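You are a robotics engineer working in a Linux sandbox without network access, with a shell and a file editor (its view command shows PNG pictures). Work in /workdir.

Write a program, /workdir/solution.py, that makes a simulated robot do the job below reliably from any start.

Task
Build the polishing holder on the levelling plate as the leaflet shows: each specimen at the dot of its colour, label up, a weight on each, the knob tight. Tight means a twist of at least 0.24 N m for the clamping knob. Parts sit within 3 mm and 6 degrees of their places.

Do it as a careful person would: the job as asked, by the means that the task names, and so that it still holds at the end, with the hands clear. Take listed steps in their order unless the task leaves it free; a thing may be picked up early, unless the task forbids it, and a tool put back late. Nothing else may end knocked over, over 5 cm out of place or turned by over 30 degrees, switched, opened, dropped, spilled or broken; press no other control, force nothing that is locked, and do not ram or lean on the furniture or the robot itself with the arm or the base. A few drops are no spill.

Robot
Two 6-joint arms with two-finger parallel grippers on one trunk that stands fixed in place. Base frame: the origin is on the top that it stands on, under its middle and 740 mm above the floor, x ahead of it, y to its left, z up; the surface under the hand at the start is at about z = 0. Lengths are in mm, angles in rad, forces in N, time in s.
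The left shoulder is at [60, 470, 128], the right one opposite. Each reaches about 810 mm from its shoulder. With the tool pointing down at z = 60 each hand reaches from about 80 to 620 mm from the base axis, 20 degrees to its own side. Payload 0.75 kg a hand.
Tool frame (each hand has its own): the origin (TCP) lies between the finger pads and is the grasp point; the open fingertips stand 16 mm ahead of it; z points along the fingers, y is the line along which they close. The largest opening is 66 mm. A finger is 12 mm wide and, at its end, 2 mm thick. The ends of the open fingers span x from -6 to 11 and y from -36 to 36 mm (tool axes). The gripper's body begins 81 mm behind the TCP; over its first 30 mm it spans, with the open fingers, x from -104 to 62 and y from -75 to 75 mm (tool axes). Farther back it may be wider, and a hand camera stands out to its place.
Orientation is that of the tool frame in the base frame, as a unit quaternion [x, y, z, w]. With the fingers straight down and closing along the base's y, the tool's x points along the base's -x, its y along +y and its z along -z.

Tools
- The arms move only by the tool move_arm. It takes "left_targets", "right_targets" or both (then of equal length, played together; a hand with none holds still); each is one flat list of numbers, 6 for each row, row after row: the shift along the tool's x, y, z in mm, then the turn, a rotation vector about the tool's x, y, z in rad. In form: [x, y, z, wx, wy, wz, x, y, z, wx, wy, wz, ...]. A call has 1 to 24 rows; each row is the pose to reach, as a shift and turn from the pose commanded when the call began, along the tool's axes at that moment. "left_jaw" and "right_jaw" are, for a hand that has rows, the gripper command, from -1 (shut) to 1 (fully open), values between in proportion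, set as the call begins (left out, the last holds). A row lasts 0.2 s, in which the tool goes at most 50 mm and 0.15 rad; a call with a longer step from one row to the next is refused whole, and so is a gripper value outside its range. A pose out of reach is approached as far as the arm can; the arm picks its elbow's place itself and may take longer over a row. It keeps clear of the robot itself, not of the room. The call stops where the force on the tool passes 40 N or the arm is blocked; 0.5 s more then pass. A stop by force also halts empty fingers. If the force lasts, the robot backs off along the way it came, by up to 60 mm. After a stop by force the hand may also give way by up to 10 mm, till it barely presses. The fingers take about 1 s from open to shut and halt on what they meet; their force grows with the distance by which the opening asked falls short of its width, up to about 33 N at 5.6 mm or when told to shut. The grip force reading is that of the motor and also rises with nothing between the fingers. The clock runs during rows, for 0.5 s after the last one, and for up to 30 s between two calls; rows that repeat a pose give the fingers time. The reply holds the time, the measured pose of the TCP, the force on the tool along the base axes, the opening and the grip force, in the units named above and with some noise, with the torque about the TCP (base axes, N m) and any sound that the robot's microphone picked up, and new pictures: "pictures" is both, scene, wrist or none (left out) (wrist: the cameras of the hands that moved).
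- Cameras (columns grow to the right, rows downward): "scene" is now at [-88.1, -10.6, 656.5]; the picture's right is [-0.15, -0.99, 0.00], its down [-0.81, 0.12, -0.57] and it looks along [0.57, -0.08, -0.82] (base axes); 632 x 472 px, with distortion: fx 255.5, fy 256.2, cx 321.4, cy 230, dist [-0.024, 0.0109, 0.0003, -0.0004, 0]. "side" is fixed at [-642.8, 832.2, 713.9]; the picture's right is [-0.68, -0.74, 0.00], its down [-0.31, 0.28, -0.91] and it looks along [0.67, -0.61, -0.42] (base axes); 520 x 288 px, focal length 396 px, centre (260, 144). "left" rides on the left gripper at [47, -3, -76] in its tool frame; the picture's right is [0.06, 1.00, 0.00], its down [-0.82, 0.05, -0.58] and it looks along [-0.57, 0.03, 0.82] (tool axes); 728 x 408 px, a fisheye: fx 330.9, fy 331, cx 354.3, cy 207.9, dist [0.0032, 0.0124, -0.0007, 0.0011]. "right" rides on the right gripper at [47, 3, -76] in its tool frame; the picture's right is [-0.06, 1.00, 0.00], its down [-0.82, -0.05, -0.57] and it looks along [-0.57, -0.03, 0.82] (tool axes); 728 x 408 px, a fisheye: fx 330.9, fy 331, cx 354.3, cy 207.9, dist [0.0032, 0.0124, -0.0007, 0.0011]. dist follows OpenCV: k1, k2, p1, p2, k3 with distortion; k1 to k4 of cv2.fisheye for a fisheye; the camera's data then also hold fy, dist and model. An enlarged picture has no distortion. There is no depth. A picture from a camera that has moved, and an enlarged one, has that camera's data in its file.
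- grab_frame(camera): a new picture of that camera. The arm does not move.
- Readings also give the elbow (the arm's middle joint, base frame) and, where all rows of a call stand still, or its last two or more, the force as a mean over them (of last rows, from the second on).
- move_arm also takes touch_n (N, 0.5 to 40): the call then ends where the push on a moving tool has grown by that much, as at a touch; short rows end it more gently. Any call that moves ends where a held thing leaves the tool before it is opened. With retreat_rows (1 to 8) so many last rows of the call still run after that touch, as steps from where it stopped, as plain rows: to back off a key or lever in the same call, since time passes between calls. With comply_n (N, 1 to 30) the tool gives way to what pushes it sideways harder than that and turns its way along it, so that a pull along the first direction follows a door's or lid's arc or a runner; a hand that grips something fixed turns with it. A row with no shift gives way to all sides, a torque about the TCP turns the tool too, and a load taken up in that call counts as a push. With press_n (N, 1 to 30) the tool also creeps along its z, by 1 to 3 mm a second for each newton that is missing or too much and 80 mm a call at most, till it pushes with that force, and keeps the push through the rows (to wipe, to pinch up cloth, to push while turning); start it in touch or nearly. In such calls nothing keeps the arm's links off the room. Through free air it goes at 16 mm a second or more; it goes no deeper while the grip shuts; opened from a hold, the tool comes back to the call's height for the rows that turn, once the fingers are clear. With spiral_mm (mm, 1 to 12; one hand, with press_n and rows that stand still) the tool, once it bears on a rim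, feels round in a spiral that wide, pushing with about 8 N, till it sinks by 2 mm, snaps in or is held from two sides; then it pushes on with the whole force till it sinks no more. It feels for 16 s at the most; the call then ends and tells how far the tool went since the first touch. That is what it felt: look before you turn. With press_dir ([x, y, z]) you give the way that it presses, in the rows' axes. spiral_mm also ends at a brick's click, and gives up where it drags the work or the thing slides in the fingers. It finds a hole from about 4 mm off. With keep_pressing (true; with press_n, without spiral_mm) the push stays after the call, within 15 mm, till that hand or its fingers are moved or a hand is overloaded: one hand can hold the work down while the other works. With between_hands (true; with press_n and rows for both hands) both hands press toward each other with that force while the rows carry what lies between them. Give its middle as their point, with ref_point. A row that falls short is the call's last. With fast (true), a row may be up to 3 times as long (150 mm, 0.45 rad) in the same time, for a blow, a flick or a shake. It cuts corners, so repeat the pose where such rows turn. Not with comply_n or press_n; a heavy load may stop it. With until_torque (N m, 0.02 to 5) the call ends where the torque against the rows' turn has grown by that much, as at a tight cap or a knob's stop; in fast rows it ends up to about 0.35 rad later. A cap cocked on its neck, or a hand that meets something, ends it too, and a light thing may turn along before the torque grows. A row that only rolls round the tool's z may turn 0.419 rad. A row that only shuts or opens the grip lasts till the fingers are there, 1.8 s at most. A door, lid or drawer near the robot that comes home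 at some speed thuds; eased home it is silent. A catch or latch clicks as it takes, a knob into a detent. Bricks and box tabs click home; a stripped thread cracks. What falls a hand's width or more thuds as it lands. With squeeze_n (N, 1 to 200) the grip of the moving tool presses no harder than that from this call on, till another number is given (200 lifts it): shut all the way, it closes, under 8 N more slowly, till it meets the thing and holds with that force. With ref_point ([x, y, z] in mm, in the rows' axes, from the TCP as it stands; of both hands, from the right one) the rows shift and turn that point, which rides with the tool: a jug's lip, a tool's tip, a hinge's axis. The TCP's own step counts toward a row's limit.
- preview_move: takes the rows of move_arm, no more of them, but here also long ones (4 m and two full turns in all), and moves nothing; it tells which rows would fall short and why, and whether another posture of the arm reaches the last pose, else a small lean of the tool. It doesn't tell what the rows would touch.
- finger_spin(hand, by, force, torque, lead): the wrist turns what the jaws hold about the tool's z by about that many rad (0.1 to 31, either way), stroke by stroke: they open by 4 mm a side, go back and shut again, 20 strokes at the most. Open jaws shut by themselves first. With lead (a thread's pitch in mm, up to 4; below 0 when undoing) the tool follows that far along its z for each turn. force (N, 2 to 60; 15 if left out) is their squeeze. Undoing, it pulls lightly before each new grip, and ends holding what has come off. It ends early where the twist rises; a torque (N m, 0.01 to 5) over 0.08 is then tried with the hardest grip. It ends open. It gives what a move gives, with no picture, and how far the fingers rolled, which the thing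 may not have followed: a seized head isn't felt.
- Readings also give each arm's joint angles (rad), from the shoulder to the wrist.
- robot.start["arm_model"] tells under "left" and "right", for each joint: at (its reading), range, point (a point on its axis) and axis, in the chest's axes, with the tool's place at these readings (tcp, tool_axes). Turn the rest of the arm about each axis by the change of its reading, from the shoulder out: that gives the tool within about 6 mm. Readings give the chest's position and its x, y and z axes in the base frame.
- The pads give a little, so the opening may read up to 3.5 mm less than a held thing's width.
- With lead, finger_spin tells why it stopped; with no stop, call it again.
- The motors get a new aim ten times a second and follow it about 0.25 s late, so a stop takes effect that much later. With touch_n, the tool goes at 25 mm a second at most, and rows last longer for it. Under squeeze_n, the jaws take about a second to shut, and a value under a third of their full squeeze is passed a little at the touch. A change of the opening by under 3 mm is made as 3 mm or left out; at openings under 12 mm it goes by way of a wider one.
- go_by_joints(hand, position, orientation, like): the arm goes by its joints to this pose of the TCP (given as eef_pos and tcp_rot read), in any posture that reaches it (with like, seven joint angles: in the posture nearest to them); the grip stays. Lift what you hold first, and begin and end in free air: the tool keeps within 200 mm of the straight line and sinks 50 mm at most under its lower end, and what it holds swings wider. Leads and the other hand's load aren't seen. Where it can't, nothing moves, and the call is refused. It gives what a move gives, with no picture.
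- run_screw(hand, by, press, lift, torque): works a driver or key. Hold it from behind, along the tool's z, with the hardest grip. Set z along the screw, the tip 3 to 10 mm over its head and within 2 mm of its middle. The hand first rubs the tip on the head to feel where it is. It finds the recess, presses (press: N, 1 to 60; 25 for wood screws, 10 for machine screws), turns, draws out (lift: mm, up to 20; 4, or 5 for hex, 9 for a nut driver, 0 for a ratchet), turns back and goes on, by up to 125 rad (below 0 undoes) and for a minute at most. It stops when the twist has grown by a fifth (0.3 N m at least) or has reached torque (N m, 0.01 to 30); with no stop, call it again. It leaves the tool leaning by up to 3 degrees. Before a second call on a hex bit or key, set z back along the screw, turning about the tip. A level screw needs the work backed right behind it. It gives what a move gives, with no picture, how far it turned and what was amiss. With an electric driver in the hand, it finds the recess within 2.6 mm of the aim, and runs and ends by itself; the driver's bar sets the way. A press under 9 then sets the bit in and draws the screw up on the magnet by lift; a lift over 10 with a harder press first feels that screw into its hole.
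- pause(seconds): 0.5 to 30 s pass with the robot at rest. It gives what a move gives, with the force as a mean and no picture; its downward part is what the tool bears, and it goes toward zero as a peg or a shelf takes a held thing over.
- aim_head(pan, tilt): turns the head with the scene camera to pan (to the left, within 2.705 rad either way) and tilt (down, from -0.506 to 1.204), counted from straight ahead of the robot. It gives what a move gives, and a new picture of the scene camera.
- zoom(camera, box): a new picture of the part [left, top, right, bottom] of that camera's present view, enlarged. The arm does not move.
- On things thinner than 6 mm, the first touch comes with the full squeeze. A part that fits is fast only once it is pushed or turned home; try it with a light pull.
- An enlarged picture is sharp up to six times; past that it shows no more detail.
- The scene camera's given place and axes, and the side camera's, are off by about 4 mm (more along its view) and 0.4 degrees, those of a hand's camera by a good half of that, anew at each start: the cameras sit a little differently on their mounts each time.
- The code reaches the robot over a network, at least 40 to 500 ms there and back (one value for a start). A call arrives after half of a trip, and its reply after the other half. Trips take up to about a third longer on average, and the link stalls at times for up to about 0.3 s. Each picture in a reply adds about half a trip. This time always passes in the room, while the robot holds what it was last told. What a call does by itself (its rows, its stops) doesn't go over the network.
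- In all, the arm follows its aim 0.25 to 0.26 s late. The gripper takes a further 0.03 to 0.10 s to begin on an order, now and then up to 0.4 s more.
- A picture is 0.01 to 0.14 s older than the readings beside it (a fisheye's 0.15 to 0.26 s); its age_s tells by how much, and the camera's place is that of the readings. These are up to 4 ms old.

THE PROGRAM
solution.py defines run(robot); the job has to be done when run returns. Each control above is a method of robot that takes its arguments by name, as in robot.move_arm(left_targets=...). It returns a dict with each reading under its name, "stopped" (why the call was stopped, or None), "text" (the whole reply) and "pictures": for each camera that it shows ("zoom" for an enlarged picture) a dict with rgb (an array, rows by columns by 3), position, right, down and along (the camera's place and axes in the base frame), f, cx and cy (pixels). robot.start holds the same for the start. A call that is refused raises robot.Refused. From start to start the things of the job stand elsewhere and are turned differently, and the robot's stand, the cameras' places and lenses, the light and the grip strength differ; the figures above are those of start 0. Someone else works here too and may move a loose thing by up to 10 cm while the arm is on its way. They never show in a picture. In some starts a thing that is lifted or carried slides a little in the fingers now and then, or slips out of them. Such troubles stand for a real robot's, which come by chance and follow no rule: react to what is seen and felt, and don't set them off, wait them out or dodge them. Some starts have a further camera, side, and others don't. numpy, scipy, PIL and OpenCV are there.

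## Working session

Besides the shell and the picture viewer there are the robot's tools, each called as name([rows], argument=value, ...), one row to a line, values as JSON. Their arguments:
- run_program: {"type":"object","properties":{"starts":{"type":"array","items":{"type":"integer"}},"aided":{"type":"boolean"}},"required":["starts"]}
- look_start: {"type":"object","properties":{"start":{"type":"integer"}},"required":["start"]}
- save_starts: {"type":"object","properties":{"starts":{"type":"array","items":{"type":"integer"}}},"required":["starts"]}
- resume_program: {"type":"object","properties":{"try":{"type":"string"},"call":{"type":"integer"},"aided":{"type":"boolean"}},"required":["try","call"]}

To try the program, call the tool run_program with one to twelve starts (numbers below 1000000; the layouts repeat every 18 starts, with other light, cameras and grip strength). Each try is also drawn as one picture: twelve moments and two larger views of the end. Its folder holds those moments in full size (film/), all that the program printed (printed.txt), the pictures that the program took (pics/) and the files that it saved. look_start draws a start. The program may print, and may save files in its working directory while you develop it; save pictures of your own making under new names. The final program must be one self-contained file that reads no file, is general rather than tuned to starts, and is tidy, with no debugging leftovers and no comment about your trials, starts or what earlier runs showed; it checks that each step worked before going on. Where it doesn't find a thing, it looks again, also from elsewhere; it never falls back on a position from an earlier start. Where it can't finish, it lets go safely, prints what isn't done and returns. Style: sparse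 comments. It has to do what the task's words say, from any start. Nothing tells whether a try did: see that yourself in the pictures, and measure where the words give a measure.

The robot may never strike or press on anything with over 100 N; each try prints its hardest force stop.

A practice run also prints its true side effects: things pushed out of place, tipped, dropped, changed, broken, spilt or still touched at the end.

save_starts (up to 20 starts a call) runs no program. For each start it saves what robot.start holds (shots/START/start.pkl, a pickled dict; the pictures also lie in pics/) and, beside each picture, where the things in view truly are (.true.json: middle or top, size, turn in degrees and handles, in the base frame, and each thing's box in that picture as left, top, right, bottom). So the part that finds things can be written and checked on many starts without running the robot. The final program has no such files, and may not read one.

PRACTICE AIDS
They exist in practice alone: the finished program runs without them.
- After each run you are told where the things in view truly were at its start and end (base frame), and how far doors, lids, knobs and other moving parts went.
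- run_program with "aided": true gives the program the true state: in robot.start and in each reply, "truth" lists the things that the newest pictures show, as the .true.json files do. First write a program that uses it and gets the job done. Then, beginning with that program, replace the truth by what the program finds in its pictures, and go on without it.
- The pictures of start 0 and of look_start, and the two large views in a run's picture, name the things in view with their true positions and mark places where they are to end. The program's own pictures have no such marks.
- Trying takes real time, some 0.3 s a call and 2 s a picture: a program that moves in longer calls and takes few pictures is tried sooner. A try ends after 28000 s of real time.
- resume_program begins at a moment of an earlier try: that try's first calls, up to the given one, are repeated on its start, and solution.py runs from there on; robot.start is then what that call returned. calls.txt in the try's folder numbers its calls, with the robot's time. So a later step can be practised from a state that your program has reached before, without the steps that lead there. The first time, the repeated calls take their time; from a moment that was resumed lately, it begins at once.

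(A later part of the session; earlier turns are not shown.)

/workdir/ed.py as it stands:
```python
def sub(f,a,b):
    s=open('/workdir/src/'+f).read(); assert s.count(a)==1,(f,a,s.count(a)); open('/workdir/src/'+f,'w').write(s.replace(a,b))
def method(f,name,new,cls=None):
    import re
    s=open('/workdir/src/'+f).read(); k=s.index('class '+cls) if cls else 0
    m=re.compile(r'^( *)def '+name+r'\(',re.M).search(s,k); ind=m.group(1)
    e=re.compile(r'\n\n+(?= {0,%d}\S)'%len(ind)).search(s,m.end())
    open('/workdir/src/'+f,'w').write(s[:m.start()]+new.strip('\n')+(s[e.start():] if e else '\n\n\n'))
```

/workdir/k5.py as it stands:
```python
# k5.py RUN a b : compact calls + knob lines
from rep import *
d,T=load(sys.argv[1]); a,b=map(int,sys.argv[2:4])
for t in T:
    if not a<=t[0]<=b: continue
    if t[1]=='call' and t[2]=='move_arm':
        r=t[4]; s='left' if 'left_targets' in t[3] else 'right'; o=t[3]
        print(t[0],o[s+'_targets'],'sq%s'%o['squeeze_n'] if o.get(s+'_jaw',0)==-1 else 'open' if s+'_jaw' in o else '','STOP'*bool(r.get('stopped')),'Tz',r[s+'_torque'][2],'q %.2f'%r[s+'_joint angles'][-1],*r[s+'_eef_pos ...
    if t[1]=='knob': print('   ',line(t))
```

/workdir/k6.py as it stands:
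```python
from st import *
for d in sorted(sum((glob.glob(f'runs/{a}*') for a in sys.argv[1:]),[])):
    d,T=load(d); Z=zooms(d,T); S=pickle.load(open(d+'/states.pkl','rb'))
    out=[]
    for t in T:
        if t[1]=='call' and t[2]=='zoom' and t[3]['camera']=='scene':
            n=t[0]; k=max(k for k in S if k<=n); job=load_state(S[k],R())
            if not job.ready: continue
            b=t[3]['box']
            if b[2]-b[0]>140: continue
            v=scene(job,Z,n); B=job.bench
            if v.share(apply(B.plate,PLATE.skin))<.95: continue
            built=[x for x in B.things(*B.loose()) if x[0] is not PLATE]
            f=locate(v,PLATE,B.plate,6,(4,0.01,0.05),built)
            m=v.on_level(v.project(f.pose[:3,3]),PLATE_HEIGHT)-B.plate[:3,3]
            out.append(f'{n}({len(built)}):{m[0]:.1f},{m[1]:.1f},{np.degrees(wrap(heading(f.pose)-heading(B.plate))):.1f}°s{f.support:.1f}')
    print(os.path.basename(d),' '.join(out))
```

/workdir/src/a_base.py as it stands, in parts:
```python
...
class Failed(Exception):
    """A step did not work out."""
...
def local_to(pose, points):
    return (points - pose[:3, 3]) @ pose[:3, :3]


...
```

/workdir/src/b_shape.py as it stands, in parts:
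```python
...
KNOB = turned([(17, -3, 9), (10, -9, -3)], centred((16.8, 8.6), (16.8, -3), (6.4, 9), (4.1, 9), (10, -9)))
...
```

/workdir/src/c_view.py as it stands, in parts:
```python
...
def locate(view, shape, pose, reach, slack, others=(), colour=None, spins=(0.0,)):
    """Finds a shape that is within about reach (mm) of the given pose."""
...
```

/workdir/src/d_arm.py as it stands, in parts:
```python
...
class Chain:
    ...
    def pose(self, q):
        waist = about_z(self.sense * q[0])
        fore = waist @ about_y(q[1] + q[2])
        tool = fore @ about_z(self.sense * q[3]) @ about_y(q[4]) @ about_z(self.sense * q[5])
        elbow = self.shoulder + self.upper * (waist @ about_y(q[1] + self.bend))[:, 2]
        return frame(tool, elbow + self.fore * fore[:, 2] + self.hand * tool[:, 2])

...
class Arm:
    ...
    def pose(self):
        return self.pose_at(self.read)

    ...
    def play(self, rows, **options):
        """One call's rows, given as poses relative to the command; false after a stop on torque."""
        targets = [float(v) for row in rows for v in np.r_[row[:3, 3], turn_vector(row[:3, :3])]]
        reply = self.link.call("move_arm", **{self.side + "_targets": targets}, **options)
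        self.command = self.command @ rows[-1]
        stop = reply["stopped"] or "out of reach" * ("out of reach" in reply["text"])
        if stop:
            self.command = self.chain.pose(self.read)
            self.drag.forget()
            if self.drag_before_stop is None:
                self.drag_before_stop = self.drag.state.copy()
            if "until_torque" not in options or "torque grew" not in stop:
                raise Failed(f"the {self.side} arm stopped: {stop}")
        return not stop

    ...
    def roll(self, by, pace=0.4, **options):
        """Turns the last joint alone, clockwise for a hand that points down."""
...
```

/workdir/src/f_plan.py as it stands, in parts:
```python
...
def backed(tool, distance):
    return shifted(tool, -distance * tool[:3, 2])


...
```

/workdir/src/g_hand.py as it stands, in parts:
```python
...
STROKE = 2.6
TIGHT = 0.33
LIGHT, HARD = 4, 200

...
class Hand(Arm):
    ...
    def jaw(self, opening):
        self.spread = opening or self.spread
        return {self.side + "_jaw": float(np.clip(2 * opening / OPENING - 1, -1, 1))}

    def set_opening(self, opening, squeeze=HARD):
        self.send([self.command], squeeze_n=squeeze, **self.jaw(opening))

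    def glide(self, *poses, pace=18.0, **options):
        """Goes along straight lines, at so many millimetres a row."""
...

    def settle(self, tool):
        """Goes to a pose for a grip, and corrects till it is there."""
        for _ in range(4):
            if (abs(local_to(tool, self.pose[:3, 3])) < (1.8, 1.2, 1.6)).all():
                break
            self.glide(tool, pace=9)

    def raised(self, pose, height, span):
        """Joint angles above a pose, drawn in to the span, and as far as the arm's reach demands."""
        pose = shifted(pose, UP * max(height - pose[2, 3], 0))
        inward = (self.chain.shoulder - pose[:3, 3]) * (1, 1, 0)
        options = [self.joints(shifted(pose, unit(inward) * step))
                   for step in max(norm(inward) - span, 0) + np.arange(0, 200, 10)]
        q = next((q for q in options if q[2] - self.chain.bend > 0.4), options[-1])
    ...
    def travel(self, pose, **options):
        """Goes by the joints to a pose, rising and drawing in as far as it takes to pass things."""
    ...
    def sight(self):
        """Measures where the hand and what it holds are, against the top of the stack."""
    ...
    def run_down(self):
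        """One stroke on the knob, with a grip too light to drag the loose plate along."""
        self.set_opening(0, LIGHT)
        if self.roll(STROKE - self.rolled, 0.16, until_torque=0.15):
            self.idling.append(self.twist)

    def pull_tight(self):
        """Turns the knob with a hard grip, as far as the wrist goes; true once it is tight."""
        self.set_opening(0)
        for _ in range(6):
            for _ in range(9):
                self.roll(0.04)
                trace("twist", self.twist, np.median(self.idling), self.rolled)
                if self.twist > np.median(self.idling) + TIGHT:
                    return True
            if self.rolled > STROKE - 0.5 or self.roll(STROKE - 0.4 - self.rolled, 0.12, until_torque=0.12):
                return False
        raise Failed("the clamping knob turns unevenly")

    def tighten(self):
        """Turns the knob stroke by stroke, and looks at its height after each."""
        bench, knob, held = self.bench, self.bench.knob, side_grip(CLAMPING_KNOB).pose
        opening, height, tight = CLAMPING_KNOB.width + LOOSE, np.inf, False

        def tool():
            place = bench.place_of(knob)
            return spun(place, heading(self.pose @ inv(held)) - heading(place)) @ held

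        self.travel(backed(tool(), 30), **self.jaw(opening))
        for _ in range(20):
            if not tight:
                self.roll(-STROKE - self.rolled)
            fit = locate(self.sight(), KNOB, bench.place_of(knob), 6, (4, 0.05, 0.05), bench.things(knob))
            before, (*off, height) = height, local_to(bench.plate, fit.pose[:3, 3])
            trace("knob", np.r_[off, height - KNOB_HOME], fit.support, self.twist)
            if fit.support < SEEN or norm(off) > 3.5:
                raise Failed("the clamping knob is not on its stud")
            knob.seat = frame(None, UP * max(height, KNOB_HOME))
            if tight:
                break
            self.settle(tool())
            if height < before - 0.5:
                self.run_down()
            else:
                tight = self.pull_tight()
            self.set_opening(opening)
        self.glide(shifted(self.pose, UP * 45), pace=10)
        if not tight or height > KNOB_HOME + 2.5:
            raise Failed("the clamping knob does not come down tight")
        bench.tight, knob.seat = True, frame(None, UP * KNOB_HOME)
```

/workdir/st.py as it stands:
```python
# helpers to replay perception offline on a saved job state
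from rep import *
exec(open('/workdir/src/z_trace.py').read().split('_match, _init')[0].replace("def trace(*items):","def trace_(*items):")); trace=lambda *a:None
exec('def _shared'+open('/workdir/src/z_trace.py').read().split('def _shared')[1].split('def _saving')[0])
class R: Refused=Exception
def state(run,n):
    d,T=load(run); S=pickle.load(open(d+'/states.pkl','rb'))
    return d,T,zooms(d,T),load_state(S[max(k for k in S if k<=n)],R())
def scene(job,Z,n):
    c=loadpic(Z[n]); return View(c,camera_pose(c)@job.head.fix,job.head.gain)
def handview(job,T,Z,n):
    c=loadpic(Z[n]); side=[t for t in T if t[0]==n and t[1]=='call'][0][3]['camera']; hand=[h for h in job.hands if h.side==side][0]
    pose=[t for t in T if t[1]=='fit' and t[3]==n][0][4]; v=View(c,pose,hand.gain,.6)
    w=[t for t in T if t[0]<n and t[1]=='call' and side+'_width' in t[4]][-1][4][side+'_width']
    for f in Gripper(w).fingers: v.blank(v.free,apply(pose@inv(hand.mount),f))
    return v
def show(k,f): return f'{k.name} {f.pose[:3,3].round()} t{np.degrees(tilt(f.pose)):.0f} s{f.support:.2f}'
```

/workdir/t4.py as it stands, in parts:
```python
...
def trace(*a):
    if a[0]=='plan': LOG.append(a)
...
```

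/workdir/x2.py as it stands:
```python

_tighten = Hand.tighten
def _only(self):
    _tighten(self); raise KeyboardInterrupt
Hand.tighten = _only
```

```bash
cd /workdir; export OMP_NUM_THREADS=1; cat > /tmp/e.py <<'E'
import sys; sys.path.insert(0,'/workdir')
from ed import *
sub('g_hand.py','TIGHT = 0.33\n','TIGHT, FIRM = 0.32, 0.39\n')
method('g_hand.py','settle','''
    def settle(self, tool):
        """Goes to a pose for a grip, and corrects till it is there."""
        known_drag = self.drag.state.copy()
        for attempt in range(4):
            miss = local_to(tool, self.pose[:3, 3])
            if (abs(miss) < (1.8, 1.2, 1.6)).all():
                break
            if attempt >= 2 and miss[2] < -6:
                self.drag.state = known_drag
                raise Failed("the fingers are held up by something")
            self.glide(tool, pace=9)
''')
method('g_hand.py','pull_tight','''
    def pull_tight(self):
        """Turns the knob in small steps with a hard grip, unless it runs freely; true if it is tight."""
        self.set_opening(0)
        twists = [0.0]
        for step in range(45):
            self.roll(np.clip((FIRM + 0.08 - twists[-1]) / 7, 0.02, 0.04))
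            twists.append(self.twist - np.median(self.idling))
            trace("twist", self.twist, np.median(self.idling), self.rolled)
            if twists[-1] > FIRM or step > 10 and max(twists[-10:]) < 0.12:
                break
        return max(twists) > TIGHT
''')
sub('g_hand.py','''        self.travel(backed(tool(), 30), **self.jaw(opening))
        for _ in range(20):
''','''        self.travel(backed(tool(), 40), **self.jaw(opening))
        self.roll(-STROKE - self.rolled)
        self.sight()
        self.settle(backed(tool(), 22))
        for _ in range(20):
''')
sub('g_hand.py','''            if height < before - 0.5:
                self.run_down()
            else:
                tight = self.pull_tight()
            self.set_opening(opening)
''','''            tight = height > before - 0.5 and self.pull_tight()
            if not tight:
                self.run_down()
            self.set_opening(opening)
            if not tight:
                self.roll(-STROKE - self.rolled)
''')
sub('g_hand.py','''            if not tight:
                self.roll(-STROKE - self.rolled)
            fit = locate(self.sight(), KNOB''','''            fit = locate(self.sight(), KNOB''')
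sub('d_arm.py','''            if "until_torque" not in options or "torque grew" not in stop:
''','''            if "until_torque" not in options or not ("torque grew" in stop or "left the tool" in stop):
''')
sub('d_arm.py','false after a stop on torque.','false if a twist ended early.')
E
python3 /tmp/e.py; sed -n '/def run_down/,$p' src/g_hand.py; sed -i "s/'sq%s'%o\['squeeze_n'\]/'sq%s'%o.get('squeeze_n')/" k5.py; python3 resume.py 024_start121 281 x2.py
```

```text
    def run_down(self):
        """One stroke on the knob, with a grip too light to drag the loose plate along."""
        self.set_opening(0, LIGHT)
        if self.roll(STROKE - self.rolled, 0.16, until_torque=0.15):
            self.idling.append(self.twist)

    def pull_tight(self):
        """Turns the knob in small steps with a hard grip, unless it runs freely; true if it is tight."""
        self.set_opening(0)
        twists = [0.0]
        for step in range(45):
            self.roll(np.clip((FIRM + 0.08 - twists[-1]) / 7, 0.02, 0.04))
            twists.append(self.twist - np.median(self.idling))
            trace("twist", self.twist, np.median(self.idling), self.rolled)
            if twists[-1] > FIRM or step > 10 and max(twists[-10:]) < 0.12:
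                break
        return max(twists) > TIGHT

    def tighten(self):
        """Turns the knob stroke by stroke, and looks at its height after each."""
        bench, knob, held = self.bench, self.bench.knob, side_grip(CLAMPING_KNOB).pose
        opening, height, tight = CLAMPING_KNOB.width + LOOSE, np.inf, False

        def tool():
            place = bench.place_of(knob)
            return spun(place, heading(self.pose @ inv(held)) - heading(place)) @ held

        self.travel(backed(tool(), 40), **self.jaw(opening))
        self.roll(-STROKE - self.rolled)
        self.sight()
        self.settle(backed(tool(), 22))
        for _ in range(20):
            fit = locate(self.sight(), KNOB, bench.place_of(knob), 6, (4, 0.05, 0.05), bench.things(knob))
            before, (*off, height) = height, local_to(bench.plate, fit.pose[:3, 3])
            trace("knob", np.r_[off, height - KNOB_HOME], fit.support, self.twist)
            if fit.support < SEEN or norm(off) > 3.5:
                raise Failed("the clamping knob is not on its stud")
            knob.seat = frame(None, UP * max(height, KNOB_HOME))
            if tight:
                break
            self.settle(tool())
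            tight = height > before - 0.5 and self.pull_tight()
            if not tight:
                self.run_down()
            self.set_opening(opening)
            if not tight:
                self.roll(-STROKE - self.rolled)
        self.glide(shifted(self.pose, UP * 45), pace=10)
        if not tight or height > KNOB_HOME + 2.5:
            raise Failed("the clamping knob does not come down tight")
        bench.tight, knob.seat = True, frame(None, UP * KNOB_HOME)


024_start121 call 281 step
```

resume_program(try="024_start121", call=281)

```text
start 121: the program ran to its end; ended at 630 s after 73 calls; force stops 0; side effects: none; picture: runs/028_start121/film.png
truly, at the start (base frame, mm): specimen disc middle [253.0, 195.0, 20.0], turned -90.0 degrees; guide disc middle [470.0, 328.0, 19.0], turned -82.0 degrees; spacer ring middle [94.0, 192.0, 6.0], turned -91.0 degrees; green specimen middle [258.0, -240.0, 20.0], turned -90.0 degrees; load weight middle [320.0, -170.0, 32.0], turned -90.0 degrees; black specimen middle [41.0, -115.0, 12.0], turned -70.0 degrees; load weight middle [320.0, -240.0, 32.0], turned -90.0 degrees; yellow specimen middle [236.0, -361.0, 20.0], turned 169.0 degrees; load weight middle [314.0, -352.0, 31.0], turned -178.0 degrees; red specimen middle [258.0, -310.0, 20.0], turned -90.0 degrees; load weight middle [371.0, -85.0, 31.0], turned 173.0 degrees; blue specimen middle [48.0, -309.0, 12.0], turned 94.0 degrees; load weight middle [380.0, -240.0, 32.0], turned -90.0 degrees; white specimen middle [258.0, -170.0, 20.0], turned -90.0 degrees; load weight middle [512.0, -314.0, 12.0], turned -46.0 degrees; clamping knob middle [325.0, 382.0, 13.0], turned -126.0 degrees
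truly, at the end (base frame, mm): specimen disc middle [268.0, -7.0, 32.0], turned -91.0 degrees; guide disc middle [268.0, -6.0, 67.0], turned -151.0 degrees; green specimen middle [267.0, -63.0, 32.0], turned -65.0 degrees; load weight middle [320.0, -170.0, 32.0], turned -90.0 degrees; black specimen middle [316.0, -36.0, 32.0], turned -43.0 degrees; load weight middle [320.0, -240.0, 32.0], turned -90.0 degrees; yellow specimen middle [317.0, 20.0, 32.0], turned -71.0 degrees; load weight middle [314.0, -352.0, 31.0], turned -178.0 degrees; red specimen middle [269.0, 49.0, 32.0], turned 165.0 degrees; load weight middle [371.0, -85.0, 31.0], turned 173.0 degrees; blue specimen middle [220.0, 22.0, 32.0], turned 47.0 degrees; load weight middle [380.0, -240.0, 32.0], turned -90.0 degrees; white specimen middle [219.0, -35.0, 32.0], turned -71.0 degrees; load weight middle [512.0, -314.0, 12.0], turned -46.0 degrees; clamping knob middle [268.0, -7.0, 87.0], turned -25.0 degrees; levelling plate middle [268.0, -7.0, 49.0], turned -91.0 degrees
1860, in step
    hand.tighten()
    ~~~~~~~~~~~~^^
  File "solution.py", line 1971, in _only
    _tighten(self); raise KeyboardInterrupt
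                    ^^^^^^^^^^^^^^^^^^^^^^^
KeyboardInterrupt
```

```bash
cd /workdir; export OMP_NUM_THREADS=1; python3 k5.py 028_start121 0 999 | cut -c1-160; cat runs/028_start121/printed.txt | head
```

```text
282 19   Tz -0.01 q 0.00 293.3 471.5 300.6 w 40.5 g 0.1
283 18 open  Tz 0.0 q 1.22 270.5 -6.0 139.1 w 44.2 g 0.0
284 11   Tz -0.04 q -2.59 271.5 -3.5 138.1 w 44.2 g 0.0
286 4   Tz 0.0 q -2.58 267.3 0.5 130.7 w 44.2 g 0.1
    knob [ 0.7 -0.2  8.7] s0.73 tw 0.01
288 5   Tz 0.01 q -2.58 266.7 0.7 109.8 w 44.2 g 0.0
289 1 sq4  Tz 0.03 q -2.58 265.9 0.8 108.6 w 33.7 g 4.3
290 24   Tz 0.06 q 1.19 264.9 0.7 107.2 w 33.7 g 4.5
291 10   Tz 0.06 q 2.60 265.5 1.2 106.9 w 33.7 g 4.1
292 1 open  Tz 0.05 q 2.60 265.0 0.8 106.8 w 43.8 g 0.1
293 15   Tz 0.02 q -2.59 264.7 0.4 104.4 w 43.8 g 0.0
    knob [ 0.8 -0.1  7.4] s0.82 tw 0.02
295 3   Tz 0.02 q -2.60 265.5 0.8 108.0 w 43.8 g 0.1
296 1 sq4  Tz -0.03 q -2.59 266.6 1.3 109.0 w 32.6 g 6.2
297 24   Tz 0.05 q 1.18 265.1 0.2 108.8 w 32.6 g 6.4
298 10   Tz 0.03 q 2.59 265.4 1.3 109.4 w 32.6 g 5.5
299 1 open  Tz 0.0 q 2.60 265.6 1.1 109.7 w 43.6 g 0.1
300 14   Tz -0.02 q -2.59 265.8 1.5 111.5 w 43.6 g 0.1
    knob [ 0.8 -0.2  6.5] s0.77 tw -0.02
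302 4   Tz 0.02 q -2.59 266.0 1.5 106.0 w 43.6 g 0.2
303 1 sq4  Tz 0.0 q -2.59 266.1 1.0 104.5 w 32.1 g 5.4
304 24   Tz 0.06 q 1.18 264.9 0.5 102.5 w 32.1 g 4.9
305 10   Tz 0.05 q 2.59 265.4 1.7 102.5 w 32.1 g 4.8
306 1 open  Tz -0.03 q 2.60 265.6 0.6 101.4 w 44.0 g 0.0
307 15   Tz -0.03 q -2.60 265.2 -0.5 100.9 w 44.0 g 0.1
    knob [ 0.8 -0.1  5.3] s0.80 tw -0.03
309 4   Tz 0.03 q -2.60 265.3 0.5 105.4 w 44.0 g 0.1
310 1 sq4  Tz 0.01 q -2.60 265.8 0.3 105.8 w 32.8 g 5.6
311 24   Tz 0.02 q 1.18 265.3 0.4 106.4 w 32.3 g 3.4
312 10   Tz 0.03 q 2.59 265.7 0.8 107.1 w 32.3 g 3.8
313 1 open  Tz 0.01 q 2.59 266.0 0.7 107.3 w 44.2 g 0.0
314 14   Tz -0.03 q -2.59 265.7 0.2 109.1 w 44.2 g 0.1
    knob [ 0.7 -0.2  4.3] s0.75 tw -0.03
316 4   Tz 0.01 q -2.59 265.4 0.3 104.8 w 44.2 g 0.1
317 1 sq4  Tz -0.02 q -2.59 265.1 0.2 103.4 w 32.8 g 4.3
318 24   Tz 0.03 q 1.18 265.9 0.5 102.3 w 32.3 g 3.2
319 10   Tz 0.03 q 2.59 265.6 0.4 102.0 w 32.1 g 3.3
320 1 open  Tz 0.03 q 2.60 265.3 -0.1 101.5 w 44.2 g 0.0
321 15   Tz 0.01 q -2.59 264.8 -0.1 100.6 w 44.2 g 0.2
    knob [ 0.8 -0.2  3.4] s0.80 tw 0.01
323 3   Tz 0.03 q -2.59 264.8 0.6 103.3 w 44.2 g 0.1
324 1 sq4  Tz -0.03 q -2.59 266.2 0.8 104.2 w 32.8 g 5.4
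325 24   Tz 0.04 q 1.18 265.2 0.6 106.5 w 32.3 g 3.7
326 10   Tz 0.02 q 2.60 265.5 1.1 107.0 w 32.3 g 3.6
327 1 open  Tz 0.01 q 2.61 265.8 1.7 107.3 w 44.4 g 0.1
328 15   Tz -0.01 q -2.60 265.5 1.8 109.5 w 44.4 g 0.1
    knob [ 0.8 -0.1  2.5] s0.75 tw -0.01
330 4   Tz -0.02 q -2.60 265.1 1.0 102.2 w 44.4 g 0.1
331 1 sq4  Tz -0.02 q -2.60 265.9 0.6 100.3 w 32.8 g 4.4
332 24   Tz 0.01 q 1.18 265.9 0.9 99.1 w 32.3 g 3.6
333 10   Tz 0.04 q 2.59 265.7 0.8 97.8 w 32.3 g 3.1
334 1 open  Tz 0.03 q 2.59 265.7 0.7 97.7 w 44.2 g 0.0
335 14   Tz -0.02 q -2.59 265.7 0.8 97.3 w 44.2 g 0.0
    knob [ 0.8 -0.1  1.3] s0.78 tw -0.02
337 3   Tz 0.04 q -2.59 265.4 0.5 100.9 w 44.2 g 0.2
338 1 sq4  Tz 0.01 q -2.59 265.5 0.5 101.4 w 32.8 g 5.3
339 24  STOP Tz -0.06 q -0.04 264.8 -2.7 101.9 w 33.4 g 3.0
340 1 open  Tz -0.03 q -0.05 264.6 -2.2 101.8 w 44.2 g 0.0
341 8   Tz -0.05 q -2.60 265.1 -2.2 101.7 w 44.2 g 0.1
    knob [ 0.8 -0.2  1.1] s0.75 tw -0.05
343 3   Tz 0.0 q -2.60 266.6 2.2 104.0 w 44.2 g 0.2
344 3   Tz -0.01 q -2.60 264.4 1.0 101.6 w 44.2 g 0.1
345 1 sq200  Tz -0.06 q -2.60 265.2 0.2 101.5 w 32.8 g 33.4
346 2   Tz 0.23 q -2.59 265.2 0.2 101.5 w 32.8 g 33.2
347 2   Tz 0.31 q -2.56 265.2 0.3 101.5 w 32.8 g 33.3
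348 2   Tz 0.34 q -2.53 265.2 0.3 101.5 w 32.8 g 32.7
349 2   Tz 0.4 q -2.52 265.2 0.3 101.5 w 32.8 g 33.1
350 2   Tz 0.43 q -2.49 265.1 0.3 101.5 w 32.8 g 33.0
351 2   Tz 0.43 q -2.48 265.1 0.3 101.5 w 32.8 g 33.2
352 1 open  Tz 0.01 q -2.43 264.1 0.8 101.5 w 43.8 g 0.1
    knob [ 0.8 -0.3  1. ] s0.79 tw 0.01
354 8   Tz 0.0 q -2.43 265.0 1.6 155.7 w 43.8 g 0.0
1860, in step
    hand.tighten()
    ~~~~~~~~~~~~^^
  File "solution.py", line 1971, in _only
    _tighten(self); raise KeyboardInterrupt
                    ^^^^^^^^^^^^^^^^^^^^^^^
KeyboardInterrupt
```

```bash
cd /workdir; export OMP_NUM_THREADS=1; python3 k6.py 024_start121 024_start127 024_start130; ls shots | head -30
```

```text
024_start121 63(1):0.0,0.1,0.0°s0.8 202(7):0.1,0.0,-0.0°s0.7 226(8):0.1,0.0,-0.0°s0.7 253(9):0.1,0.0,-0.0°s0.7 364(10):-1.8,3.6,-0.9°s0.7 365(10):-1.6,3.6,-0.9°s0.7 511(16):0.2,-0.1,-0.0°s0.7
024_start127 61(1):0.1,-0.0,-0.0°s0.8 156(5):-0.0,-0.1,-0.0°s0.7 157(5):0.1,-0.0,-0.0°s0.7 208(7):0.1,-0.1,-0.1°s0.7 235(8):0.1,-0.1,-0.1°s0.7 263(9):0.1,-0.1,-0.1°s0.7 481(16):0.8,-2.1,-1.4°s0.6
024_start130 60(1):0.0,0.0,-0.0°s0.7 106(3):-0.1,0.0,-0.0°s0.7 107(3):0.0,0.0,-0.0°s0.7 209(7):0.1,0.1,-0.0°s0.7 234(8):0.1,0.1,-0.0°s0.7 262(9):0.1,0.1,-0.0°s0.6 504(16):-1.4,-4.8,-0.9°s0.3
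0
1
10
11
12
13
14
15
16
17
2
3
4
5
6
7
8
9
```

```bash
cd /workdir; export OMP_NUM_THREADS=1; python3 rep.py 024_start121 253 282 sight lined lower take trouble | cut -c1-200; python3 k5.py 024_start121 264 282 | cut -c1-160; printf 'def run(robot):\n    robot.pause(seconds=0.5)\n' > solution.py
```

```text
258 take [ 0.3 -1.1 -1.2]
262 sight [ 0.2 -0.5 1.8][-0. -0.2 0. ] s0.71 hold [-0.4  0.2 11.7] ax [ 0.21 -0.01 -0.98]
264 sight [ 0.2 0.2 -0. ][ 0.1 -0.1 0.1] s0.74 hold [-0.4  0.2 11.9] ax [ 0.2   0.   -0.98]
269 lined [ 0.5 -0.3 12.1] 0.2
270 lower 2 [ 0.2 -0.5  6.7]
271 lower -2 [ 0.1 -0.7  6.6]
273 sight [ 2. -3.1 0.2][-0. -0.1 1. ] s0.74 hold [-0.8  0.1 12.8] ax [ 0.19  0.01 -0.98]
275 lined [-0.2 -0.1  8.9] 0.3
276 lower 2 [-1.   0.7  5.6]
277 lower -2 [-0.1 -0.3  0.6]
278 lower -2 [-0.1 -0.3  0.7]
281 sight [-0.4 -0.2 0. ][0.2 0.1 0.3] s0.58 hold [-0.8  0.1 12.8] ax [ 0.19  0.01 -0.98]
265 2   Tz -0.05 q 1.35 266.7 -13.7 122.4 w 31.5 g 32.8
266 2   Tz 0.03 q 1.35 267.4 -15.0 123.2 w 31.5 g 32.8
267 2   Tz -0.02 q 1.35 268.1 -15.1 122.0 w 31.5 g 32.8
268 2   Tz 0.01 q 1.35 269.1 -15.9 121.7 w 31.5 g 32.9
269 2   Tz 0.0 q 1.35 269.3 -15.9 119.1 w 31.5 g 33.3
270 13   Tz -0.04 q 1.35 269.0 -16.1 113.8 w 31.5 g 33.6
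271 11   Tz -0.01 q 1.35 268.9 -16.1 113.7 w 31.5 g 32.9
272 4   Tz 0.05 q 1.35 269.3 -17.0 118.3 w 31.5 g 32.7
274 2   Tz 0.02 q 1.35 265.7 -13.3 115.4 w 31.5 g 33.0
275 2   Tz -0.02 q 1.35 266.4 -12.9 116.8 w 31.5 g 33.1
276 10   Tz -0.03 q 1.34 265.6 -11.9 113.5 w 31.5 g 32.4
277 10   Tz 0.03 q 1.33 266.6 -12.9 108.4 w 31.5 g 33.1
278 6   Tz -0.03 q 1.33 266.6 -12.9 108.5 w 31.5 g 33.0
279 1 open  Tz -0.05 q 1.33 266.5 -12.7 108.3 w 40.5 g 0.0
280 8   Tz 0.04 q 1.36 267.1 -12.8 155.0 w 40.5 g 0.2
282 19   Tz -0.01 q -0.00 293.9 471.5 300.4 w 40.5 g 0.0
```

resume_program(try="024_start121", call=281)

```text
start 121: the program ran to its end; ended at 474 s after 1 calls; force stops 0; side effects: none; picture: runs/029_start121/film.png
truly, at the start (base frame, mm): specimen disc middle [253.0, 195.0, 20.0], turned -90.0 degrees; guide disc middle [470.0, 328.0, 19.0], turned -82.0 degrees; spacer ring middle [94.0, 192.0, 6.0], turned -91.0 degrees; green specimen middle [258.0, -240.0, 20.0], turned -90.0 degrees; load weight middle [320.0, -170.0, 32.0], turned -90.0 degrees; black specimen middle [41.0, -115.0, 12.0], turned -70.0 degrees; load weight middle [320.0, -240.0, 32.0], turned -90.0 degrees; yellow specimen middle [236.0, -361.0, 20.0], turned 169.0 degrees; load weight middle [314.0, -352.0, 31.0], turned -178.0 degrees; red specimen middle [258.0, -310.0, 20.0], turned -90.0 degrees; load weight middle [371.0, -85.0, 31.0], turned 173.0 degrees; blue specimen middle [48.0, -309.0, 12.0], turned 94.0 degrees; load weight middle [380.0, -240.0, 32.0], turned -90.0 degrees; white specimen middle [258.0, -170.0, 20.0], turned -90.0 degrees; load weight middle [512.0, -314.0, 12.0], turned -46.0 degrees; clamping knob middle [325.0, 382.0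, 13.0], turned -126.0 degrees
truly, at the end (base frame, mm): specimen disc middle [268.0, -7.0, 32.0], turned -91.0 degrees; guide disc middle [268.0, -6.0, 67.0], turned -151.0 degrees; green specimen middle [267.0, -63.0, 32.0], turned -65.0 degrees; load weight middle [320.0, -170.0, 32.0], turned -90.0 degrees; black specimen middle [316.0, -36.0, 32.0], turned -43.0 degrees; load weight middle [320.0, -240.0, 32.0], turned -90.0 degrees; yellow specimen middle [317.0, 20.0, 32.0], turned -71.0 degrees; load weight middle [314.0, -352.0, 31.0], turned -178.0 degrees; red specimen middle [269.0, 49.0, 32.0], turned 165.0 degrees; load weight middle [371.0, -85.0, 31.0], turned 173.0 degrees; blue specimen middle [220.0, 22.0, 32.0], turned 47.0 degrees; load weight middle [380.0, -240.0, 32.0], turned -90.0 degrees; white specimen middle [219.0, -35.0, 32.0], turned -71.0 degrees; load weight middle [512.0, -314.0, 12.0], turned -46.0 degrees; clamping knob middle [268.0, -7.0, 94.0], turned -21.0 degrees; levelling plate middle [268.0, -7.0, 49.0], turned -91.0 degrees
```

```bash
cd /workdir; ls runs | grep -E "^00[5-7]"; ls runs/006*/film runs/027_start121/film; python3 -c "
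from PIL import Image
import glob
for f in glob.glob('runs/006*/film.png'): print(f,Image.open(f).size)"; cat shots/0/pics/*scene*.true.json | head -c 1800
```

```text
005_start22
006_start4
006_start6
006_start9
007_start28
007_start31
007_start33
007_start34
runs/006_start4/film:
00_0s.png
01_12s.png
02_24s.png
03_36s.png
04_47s.png
05_57s.png
06_68s.png
07_79s.png
08_91s.png
09_103s.png
10_116s.png
11_128s.png

runs/006_start6/film:
00_0s.png
01_12s.png
02_23s.png
03_35s.png
04_46s.png
05_57s.png
06_76s.png
07_89s.png
08_102s.png
09_113s.png
10_126s.png
11_134s.png

runs/006_start9/film:
00_0s.png
01_13s.png
02_26s.png
03_43s.png
04_55s.png
05_66s.png
06_77s.png
07_92s.png
08_105s.png
09_125s.png
10_139s.png
11_155s.png

runs/027_start121/film:
00_0s.png
01_35s.png
02_66s.png
03_100s.png
04_130s.png
05_185s.png
06_235s.png
07_325s.png
08_407s.png
09_566s.png
10_668s.png
11_764s.png
runs/006_start9/film.png (1280, 1000)
runs/006_start4/film.png (1280, 1000)
runs/006_start6/film.png (1280, 1000)
{"time_s": 0.0, "things": [{"name": "specimen disc", "centre": [253.0, 95.0, 20.0], "size": [156.0, 156.0, 24.0], "yaw": -90.0, "tilt": 0, "foot_top_z": [8.0, 32.0], "box": [237, 244, 294, 297]}, {"name": "guide disc", "centre": [476.0, 194.0, 19.0], "size": [136.0, 136.0, 22.0], "yaw": -10.0, "tilt": 0, "foot_top_z": [8.0, 30.0], "box": [212, 195, 255, 229]}, {"name": "spacer ring", "centre": [187.0, 243.0, 14.0], "size": [34.0, 32.0, 12.0], "yaw": 102.0, "tilt": 0, "foot_top_z": [8.0, 20.0], "box": [201, 292, 215, 306]}, {"name": "green specimen", "centre": [241.0, -344.0, 20.0], "size": [32.0, 32.0, 24.0], "yaw": -94.0, "tilt": 0, "foot_top_z": [8.0, 32.0], "box": [412, 247, 426, 260]}, {"name": "load weight", "centre": [320.0, -270.0, 32.0], "size": [24.0, 24.0, 46.0], "yaw":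 -90.0, "tilt": 0, "foot_top_z": [9.0, 55.0], "box": [383, 223, 393, 234]}, {"name": "black specimen", "centre": [66.0, -125.0, 12.0], "size": [32.0, 32.0, 24.0], "yaw": -125.0, "tilt": 0, "foot_top_z": [0.0, 24.0], "box": [350, 319, 364, 335]}, {"name": "load weight", "centre": [320.0, -340.0, 32.0], "size": [24.0, 24.0, 46.0], "yaw": -90.0, "tilt": 0, "foot_top_z": [9.0, 55.0], "box": [406, 221, 416, 232]}, {"name": "yellow specimen", "centre": [94.0, -267.0, 12.0], "size": [32.0, 32.0, 24.0], "yaw": -125.0, "tilt": 0, "foot_top_z": [0.0, 24.0], "box": [402, 301, 417, 316]}, {"name": "load weight", "centre": [309.0, -462.0, 31.0], "size": [24.0, 24.0, 46.0], "yaw": -19.0, "tilt": 0, "foot_top_z": [8.0, 54.0], "box": [445, 220, 456, 233]}, {"name": "red specimen", "centre": [229.0, -463.0, 20.0], "size": [32.0, 32.0, 24.0], "yaw": 69.0, "tilt": 0, "foot_top_z": [8.0, 32.0], "box": [452, 245, 467, 258]}, {"name": "load weight", "centre": [369.0, -244.0, 32.0], "size": [24.0, 24.0, 46.0], "yaw": 
```

View /workdir/runs/027_start121/film.png

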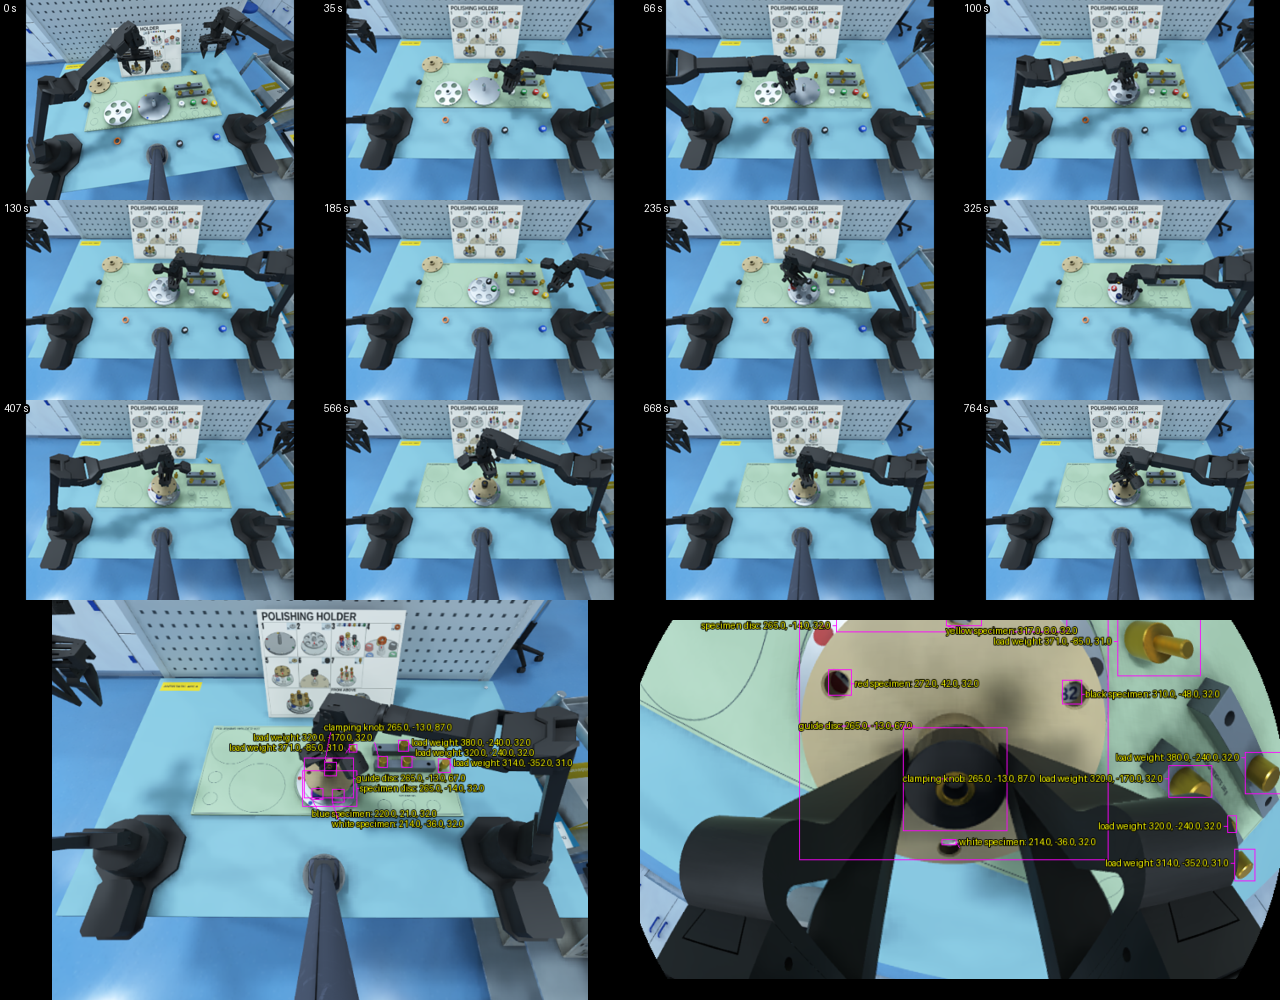

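resume_program(try="024_start121", call=269)

```text
start 121: the program ran to its end; ended at 453 s after 1 calls; force stops 0; side effects: ph knob is still touched; picture: runs/030_start121/film.png
truly, at the start (base frame, mm): specimen disc middle [253.0, 195.0, 20.0], turned -90.0 degrees; guide disc middle [470.0, 328.0, 19.0], turned -82.0 degrees; spacer ring middle [94.0, 192.0, 6.0], turned -91.0 degrees; green specimen middle [258.0, -240.0, 20.0], turned -90.0 degrees; load weight middle [320.0, -170.0, 32.0], turned -90.0 degrees; black specimen middle [41.0, -115.0, 12.0], turned -70.0 degrees; load weight middle [320.0, -240.0, 32.0], turned -90.0 degrees; yellow specimen middle [236.0, -361.0, 20.0], turned 169.0 degrees; load weight middle [314.0, -352.0, 31.0], turned -178.0 degrees; red specimen middle [258.0, -310.0, 20.0], turned -90.0 degrees; load weight middle [371.0, -85.0, 31.0], turned 173.0 degrees; blue specimen middle [48.0, -309.0, 12.0], turned 94.0 degrees; load weight middle [380.0, -240.0, 32.0], turned -90.0 degrees; white specimen middle [258.0, -170.0, 20.0], turned -90.0 degrees; load weight middle [512.0, -314.0, 12.0], turned -46.0 degrees; clamping knob middle [325.0, 382.0, 13.0], turned -126.0 degrees
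truly, at the end (base frame, mm): specimen disc middle [268.0, -7.0, 32.0], turned -91.0 degrees; guide disc middle [268.0, -7.0, 67.0], turned -151.0 degrees; spacer ring middle [268.0, -7.0, 50.0], turned -66.0 degrees; green specimen middle [267.0, -63.0, 32.0], turned -65.0 degrees; load weight middle [320.0, -170.0, 32.0], turned -90.0 degrees; black specimen middle [316.0, -36.0, 32.0], turned -43.0 degrees; load weight middle [320.0, -240.0, 32.0], turned -90.0 degrees; yellow specimen middle [317.0, 20.0, 32.0], turned -71.0 degrees; load weight middle [314.0, -352.0, 31.0], turned -178.0 degrees; red specimen middle [269.0, 49.0, 32.0], turned 165.0 degrees; load weight middle [371.0, -85.0, 31.0], turned 173.0 degrees; blue specimen middle [220.0, 22.0, 32.0], turned 47.0 degrees; load weight middle [380.0, -240.0, 32.0], turned -90.0 degrees; white specimen middle [219.0, -35.0, 32.0], turned -71.0 degrees; load weight middle [512.0, -314.0, 12.0], turned -46.0 degrees; clamping knob middle [270.0, -10.0, 105.0], turned -20.0 degrees
```

resume_program(try="024_start121", call=271)

```text
start 121: the program ran to its end; ended at 459 s after 1 calls; force stops 0; side effects: ph knob is still touched; picture: runs/031_start121/film.png
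truly, at the start (base frame, mm): specimen disc middle [253.0, 195.0, 20.0], turned -90.0 degrees; guide disc middle [470.0, 328.0, 19.0], turned -82.0 degrees; spacer ring middle [94.0, 192.0, 6.0], turned -91.0 degrees; green specimen middle [258.0, -240.0, 20.0], turned -90.0 degrees; load weight middle [320.0, -170.0, 32.0], turned -90.0 degrees; black specimen middle [41.0, -115.0, 12.0], turned -70.0 degrees; load weight middle [320.0, -240.0, 32.0], turned -90.0 degrees; yellow specimen middle [236.0, -361.0, 20.0], turned 169.0 degrees; load weight middle [314.0, -352.0, 31.0], turned -178.0 degrees; red specimen middle [258.0, -310.0, 20.0], turned -90.0 degrees; load weight middle [371.0, -85.0, 31.0], turned 173.0 degrees; blue specimen middle [48.0, -309.0, 12.0], turned 94.0 degrees; load weight middle [380.0, -240.0, 32.0], turned -90.0 degrees; white specimen middle [258.0, -170.0, 20.0], turned -90.0 degrees; load weight middle [512.0, -314.0, 12.0], turned -46.0 degrees; clamping knob middle [325.0, 382.0, 13.0], turned -126.0 degrees
truly, at the end (base frame, mm): specimen disc middle [268.0, -7.0, 32.0], turned -91.0 degrees; guide disc middle [268.0, -7.0, 67.0], turned -151.0 degrees; green specimen middle [267.0, -63.0, 32.0], turned -65.0 degrees; load weight middle [320.0, -170.0, 32.0], turned -90.0 degrees; black specimen middle [316.0, -36.0, 32.0], turned -43.0 degrees; load weight middle [320.0, -240.0, 32.0], turned -90.0 degrees; yellow specimen middle [317.0, 20.0, 32.0], turned -71.0 degrees; load weight middle [314.0, -352.0, 31.0], turned -178.0 degrees; red specimen middle [269.0, 49.0, 32.0], turned 165.0 degrees; load weight middle [371.0, -85.0, 31.0], turned 173.0 degrees; blue specimen middle [220.0, 22.0, 32.0], turned 47.0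 degrees; load weight middle [380.0, -240.0, 32.0], turned -90.0 degrees; white specimen middle [219.0, -35.0, 32.0], turned -71.0 degrees; load weight middle [512.0, -314.0, 12.0], turned -46.0 degrees; clamping knob middle [270.0, -10.0, 100.0], turned -20.0 degrees; levelling plate middle [268.0, -7.0, 49.0], turned -91.0 degrees
```

resume_program(try="024_start121", call=264)

```text
start 121: the program ran to its end; ended at 447 s after 1 calls; force stops 0; side effects: ph knob is still touched; picture: runs/032_start121/film.png
truly, at the start (base frame, mm): specimen disc middle [253.0, 195.0, 20.0], turned -90.0 degrees; guide disc middle [470.0, 328.0, 19.0], turned -82.0 degrees; spacer ring middle [94.0, 192.0, 6.0], turned -91.0 degrees; green specimen middle [258.0, -240.0, 20.0], turned -90.0 degrees; load weight middle [320.0, -170.0, 32.0], turned -90.0 degrees; black specimen middle [41.0, -115.0, 12.0], turned -70.0 degrees; load weight middle [320.0, -240.0, 32.0], turned -90.0 degrees; yellow specimen middle [236.0, -361.0, 20.0], turned 169.0 degrees; load weight middle [314.0, -352.0, 31.0], turned -178.0 degrees; red specimen middle [258.0, -310.0, 20.0], turned -90.0 degrees; load weight middle [371.0, -85.0, 31.0], turned 173.0 degrees; blue specimen middle [48.0, -309.0, 12.0], turned 94.0 degrees; load weight middle [380.0, -240.0, 32.0], turned -90.0 degrees; white specimen middle [258.0, -170.0, 20.0], turned -90.0 degrees; load weight middle [512.0, -314.0, 12.0], turned -46.0 degrees; clamping knob middle [325.0, 382.0, 13.0], turned -126.0 degrees
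truly, at the end (base frame, mm): specimen disc middle [270.0, -10.0, 32.0], turned -90.0 degrees; guide disc middle [270.0, -10.0, 67.0], turned -150.0 degrees; spacer ring middle [270.0, -10.0, 50.0], turned -65.0 degrees; green specimen middle [270.0, -67.0, 32.0], turned -64.0 degrees; load weight middle [320.0, -170.0, 32.0], turned -90.0 degrees; black specimen middle [318.0, -39.0, 32.0], turned -42.0 degrees; load weight middle [320.0, -240.0, 32.0], turned -90.0 degrees; yellow specimen middle [319.0, 17.0, 32.0], turned -70.0 degrees; load weight middle [314.0, -352.0, 31.0], turned -178.0 degrees; red specimen middle [270.0, 46.0, 32.0], turned 166.0 degrees; load weight middle [371.0, -85.0, 31.0], turned 173.0 degrees; blue specimen middle [221.0, 18.0, 32.0], turned 48.0 degrees; load weight middle [380.0, -240.0, 32.0], turned -90.0 degrees; white specimen middle [222.0, -39.0, 32.0], turned -70.0 degrees; load weight middle [512.0, -314.0, 12.0], turned -46.0 degrees; clamping knob middle [270.0, -10.0, 94.0], turned -18.0 degrees
```

```bash
cd /workdir; export OMP_NUM_THREADS=1; python3 k5.py 024_start121 250 265 | cut -c1-160; sed -n '250,274p' runs/024_start121/calls.txt | cut -c1-150
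```

```text
250 1 open  Tz 0.01 q -0.40 267.3 -19.7 84.7 w 38.5 g 0.0
251 8   Tz -0.03 q -0.40 268.5 -19.8 135.5 w 38.5 g 0.0
252 19   Tz -0.01 q 0.04 294.0 466.2 305.1 w 38.5 g 0.0
254 14 open  Tz -0.06 q -1.25 331.6 398.9 86.8 w 44.4 g 0.1
256 6   Tz -0.08 q -1.54 325.7 389.1 49.1 w 44.4 g 0.1
258 7   Tz -0.07 q -1.52 323.6 383.9 26.8 w 44.4 g 0.0
259 1 sqNone  Tz 0.02 q -1.51 323.3 383.9 26.3 w 31.5 g 33.3
260 8   Tz 0.09 q -1.48 325.0 383.7 73.4 w 31.5 g 32.9
261 18   Tz 0.02 q 1.35 269.8 -17.1 129.2 w 31.5 g 32.7
263 4   Tz -0.03 q 1.35 268.8 -16.0 107.8 w 31.5 g 32.9
265 2   Tz -0.05 q 1.35 266.7 -13.7 122.4 w 31.5 g 32.8
250 419.5 s move_arm
251 421.8 s move_arm
252 426.3 s move_arm
253 426.5 s zoom
254 430.3 s move_arm
255 430.5 s zoom
256 432.8 s move_arm
257 433.0 s zoom
258 435.3 s move_arm
259 436.6 s move_arm
260 438.9 s move_arm
261 443.3 s move_arm
262 443.4 s zoom
263 445.3 s move_arm
264 445.5 s zoom
265 446.9 s move_arm
266 448.1 s move_arm
267 449.2 s move_arm
268 450.2 s move_arm
269 451.4 s move_arm
270 454.7 s move_arm
271 457.6 s move_arm
272 459.1 s move_arm
273 459.2 s zoom
274 460.7 s move_arm
```

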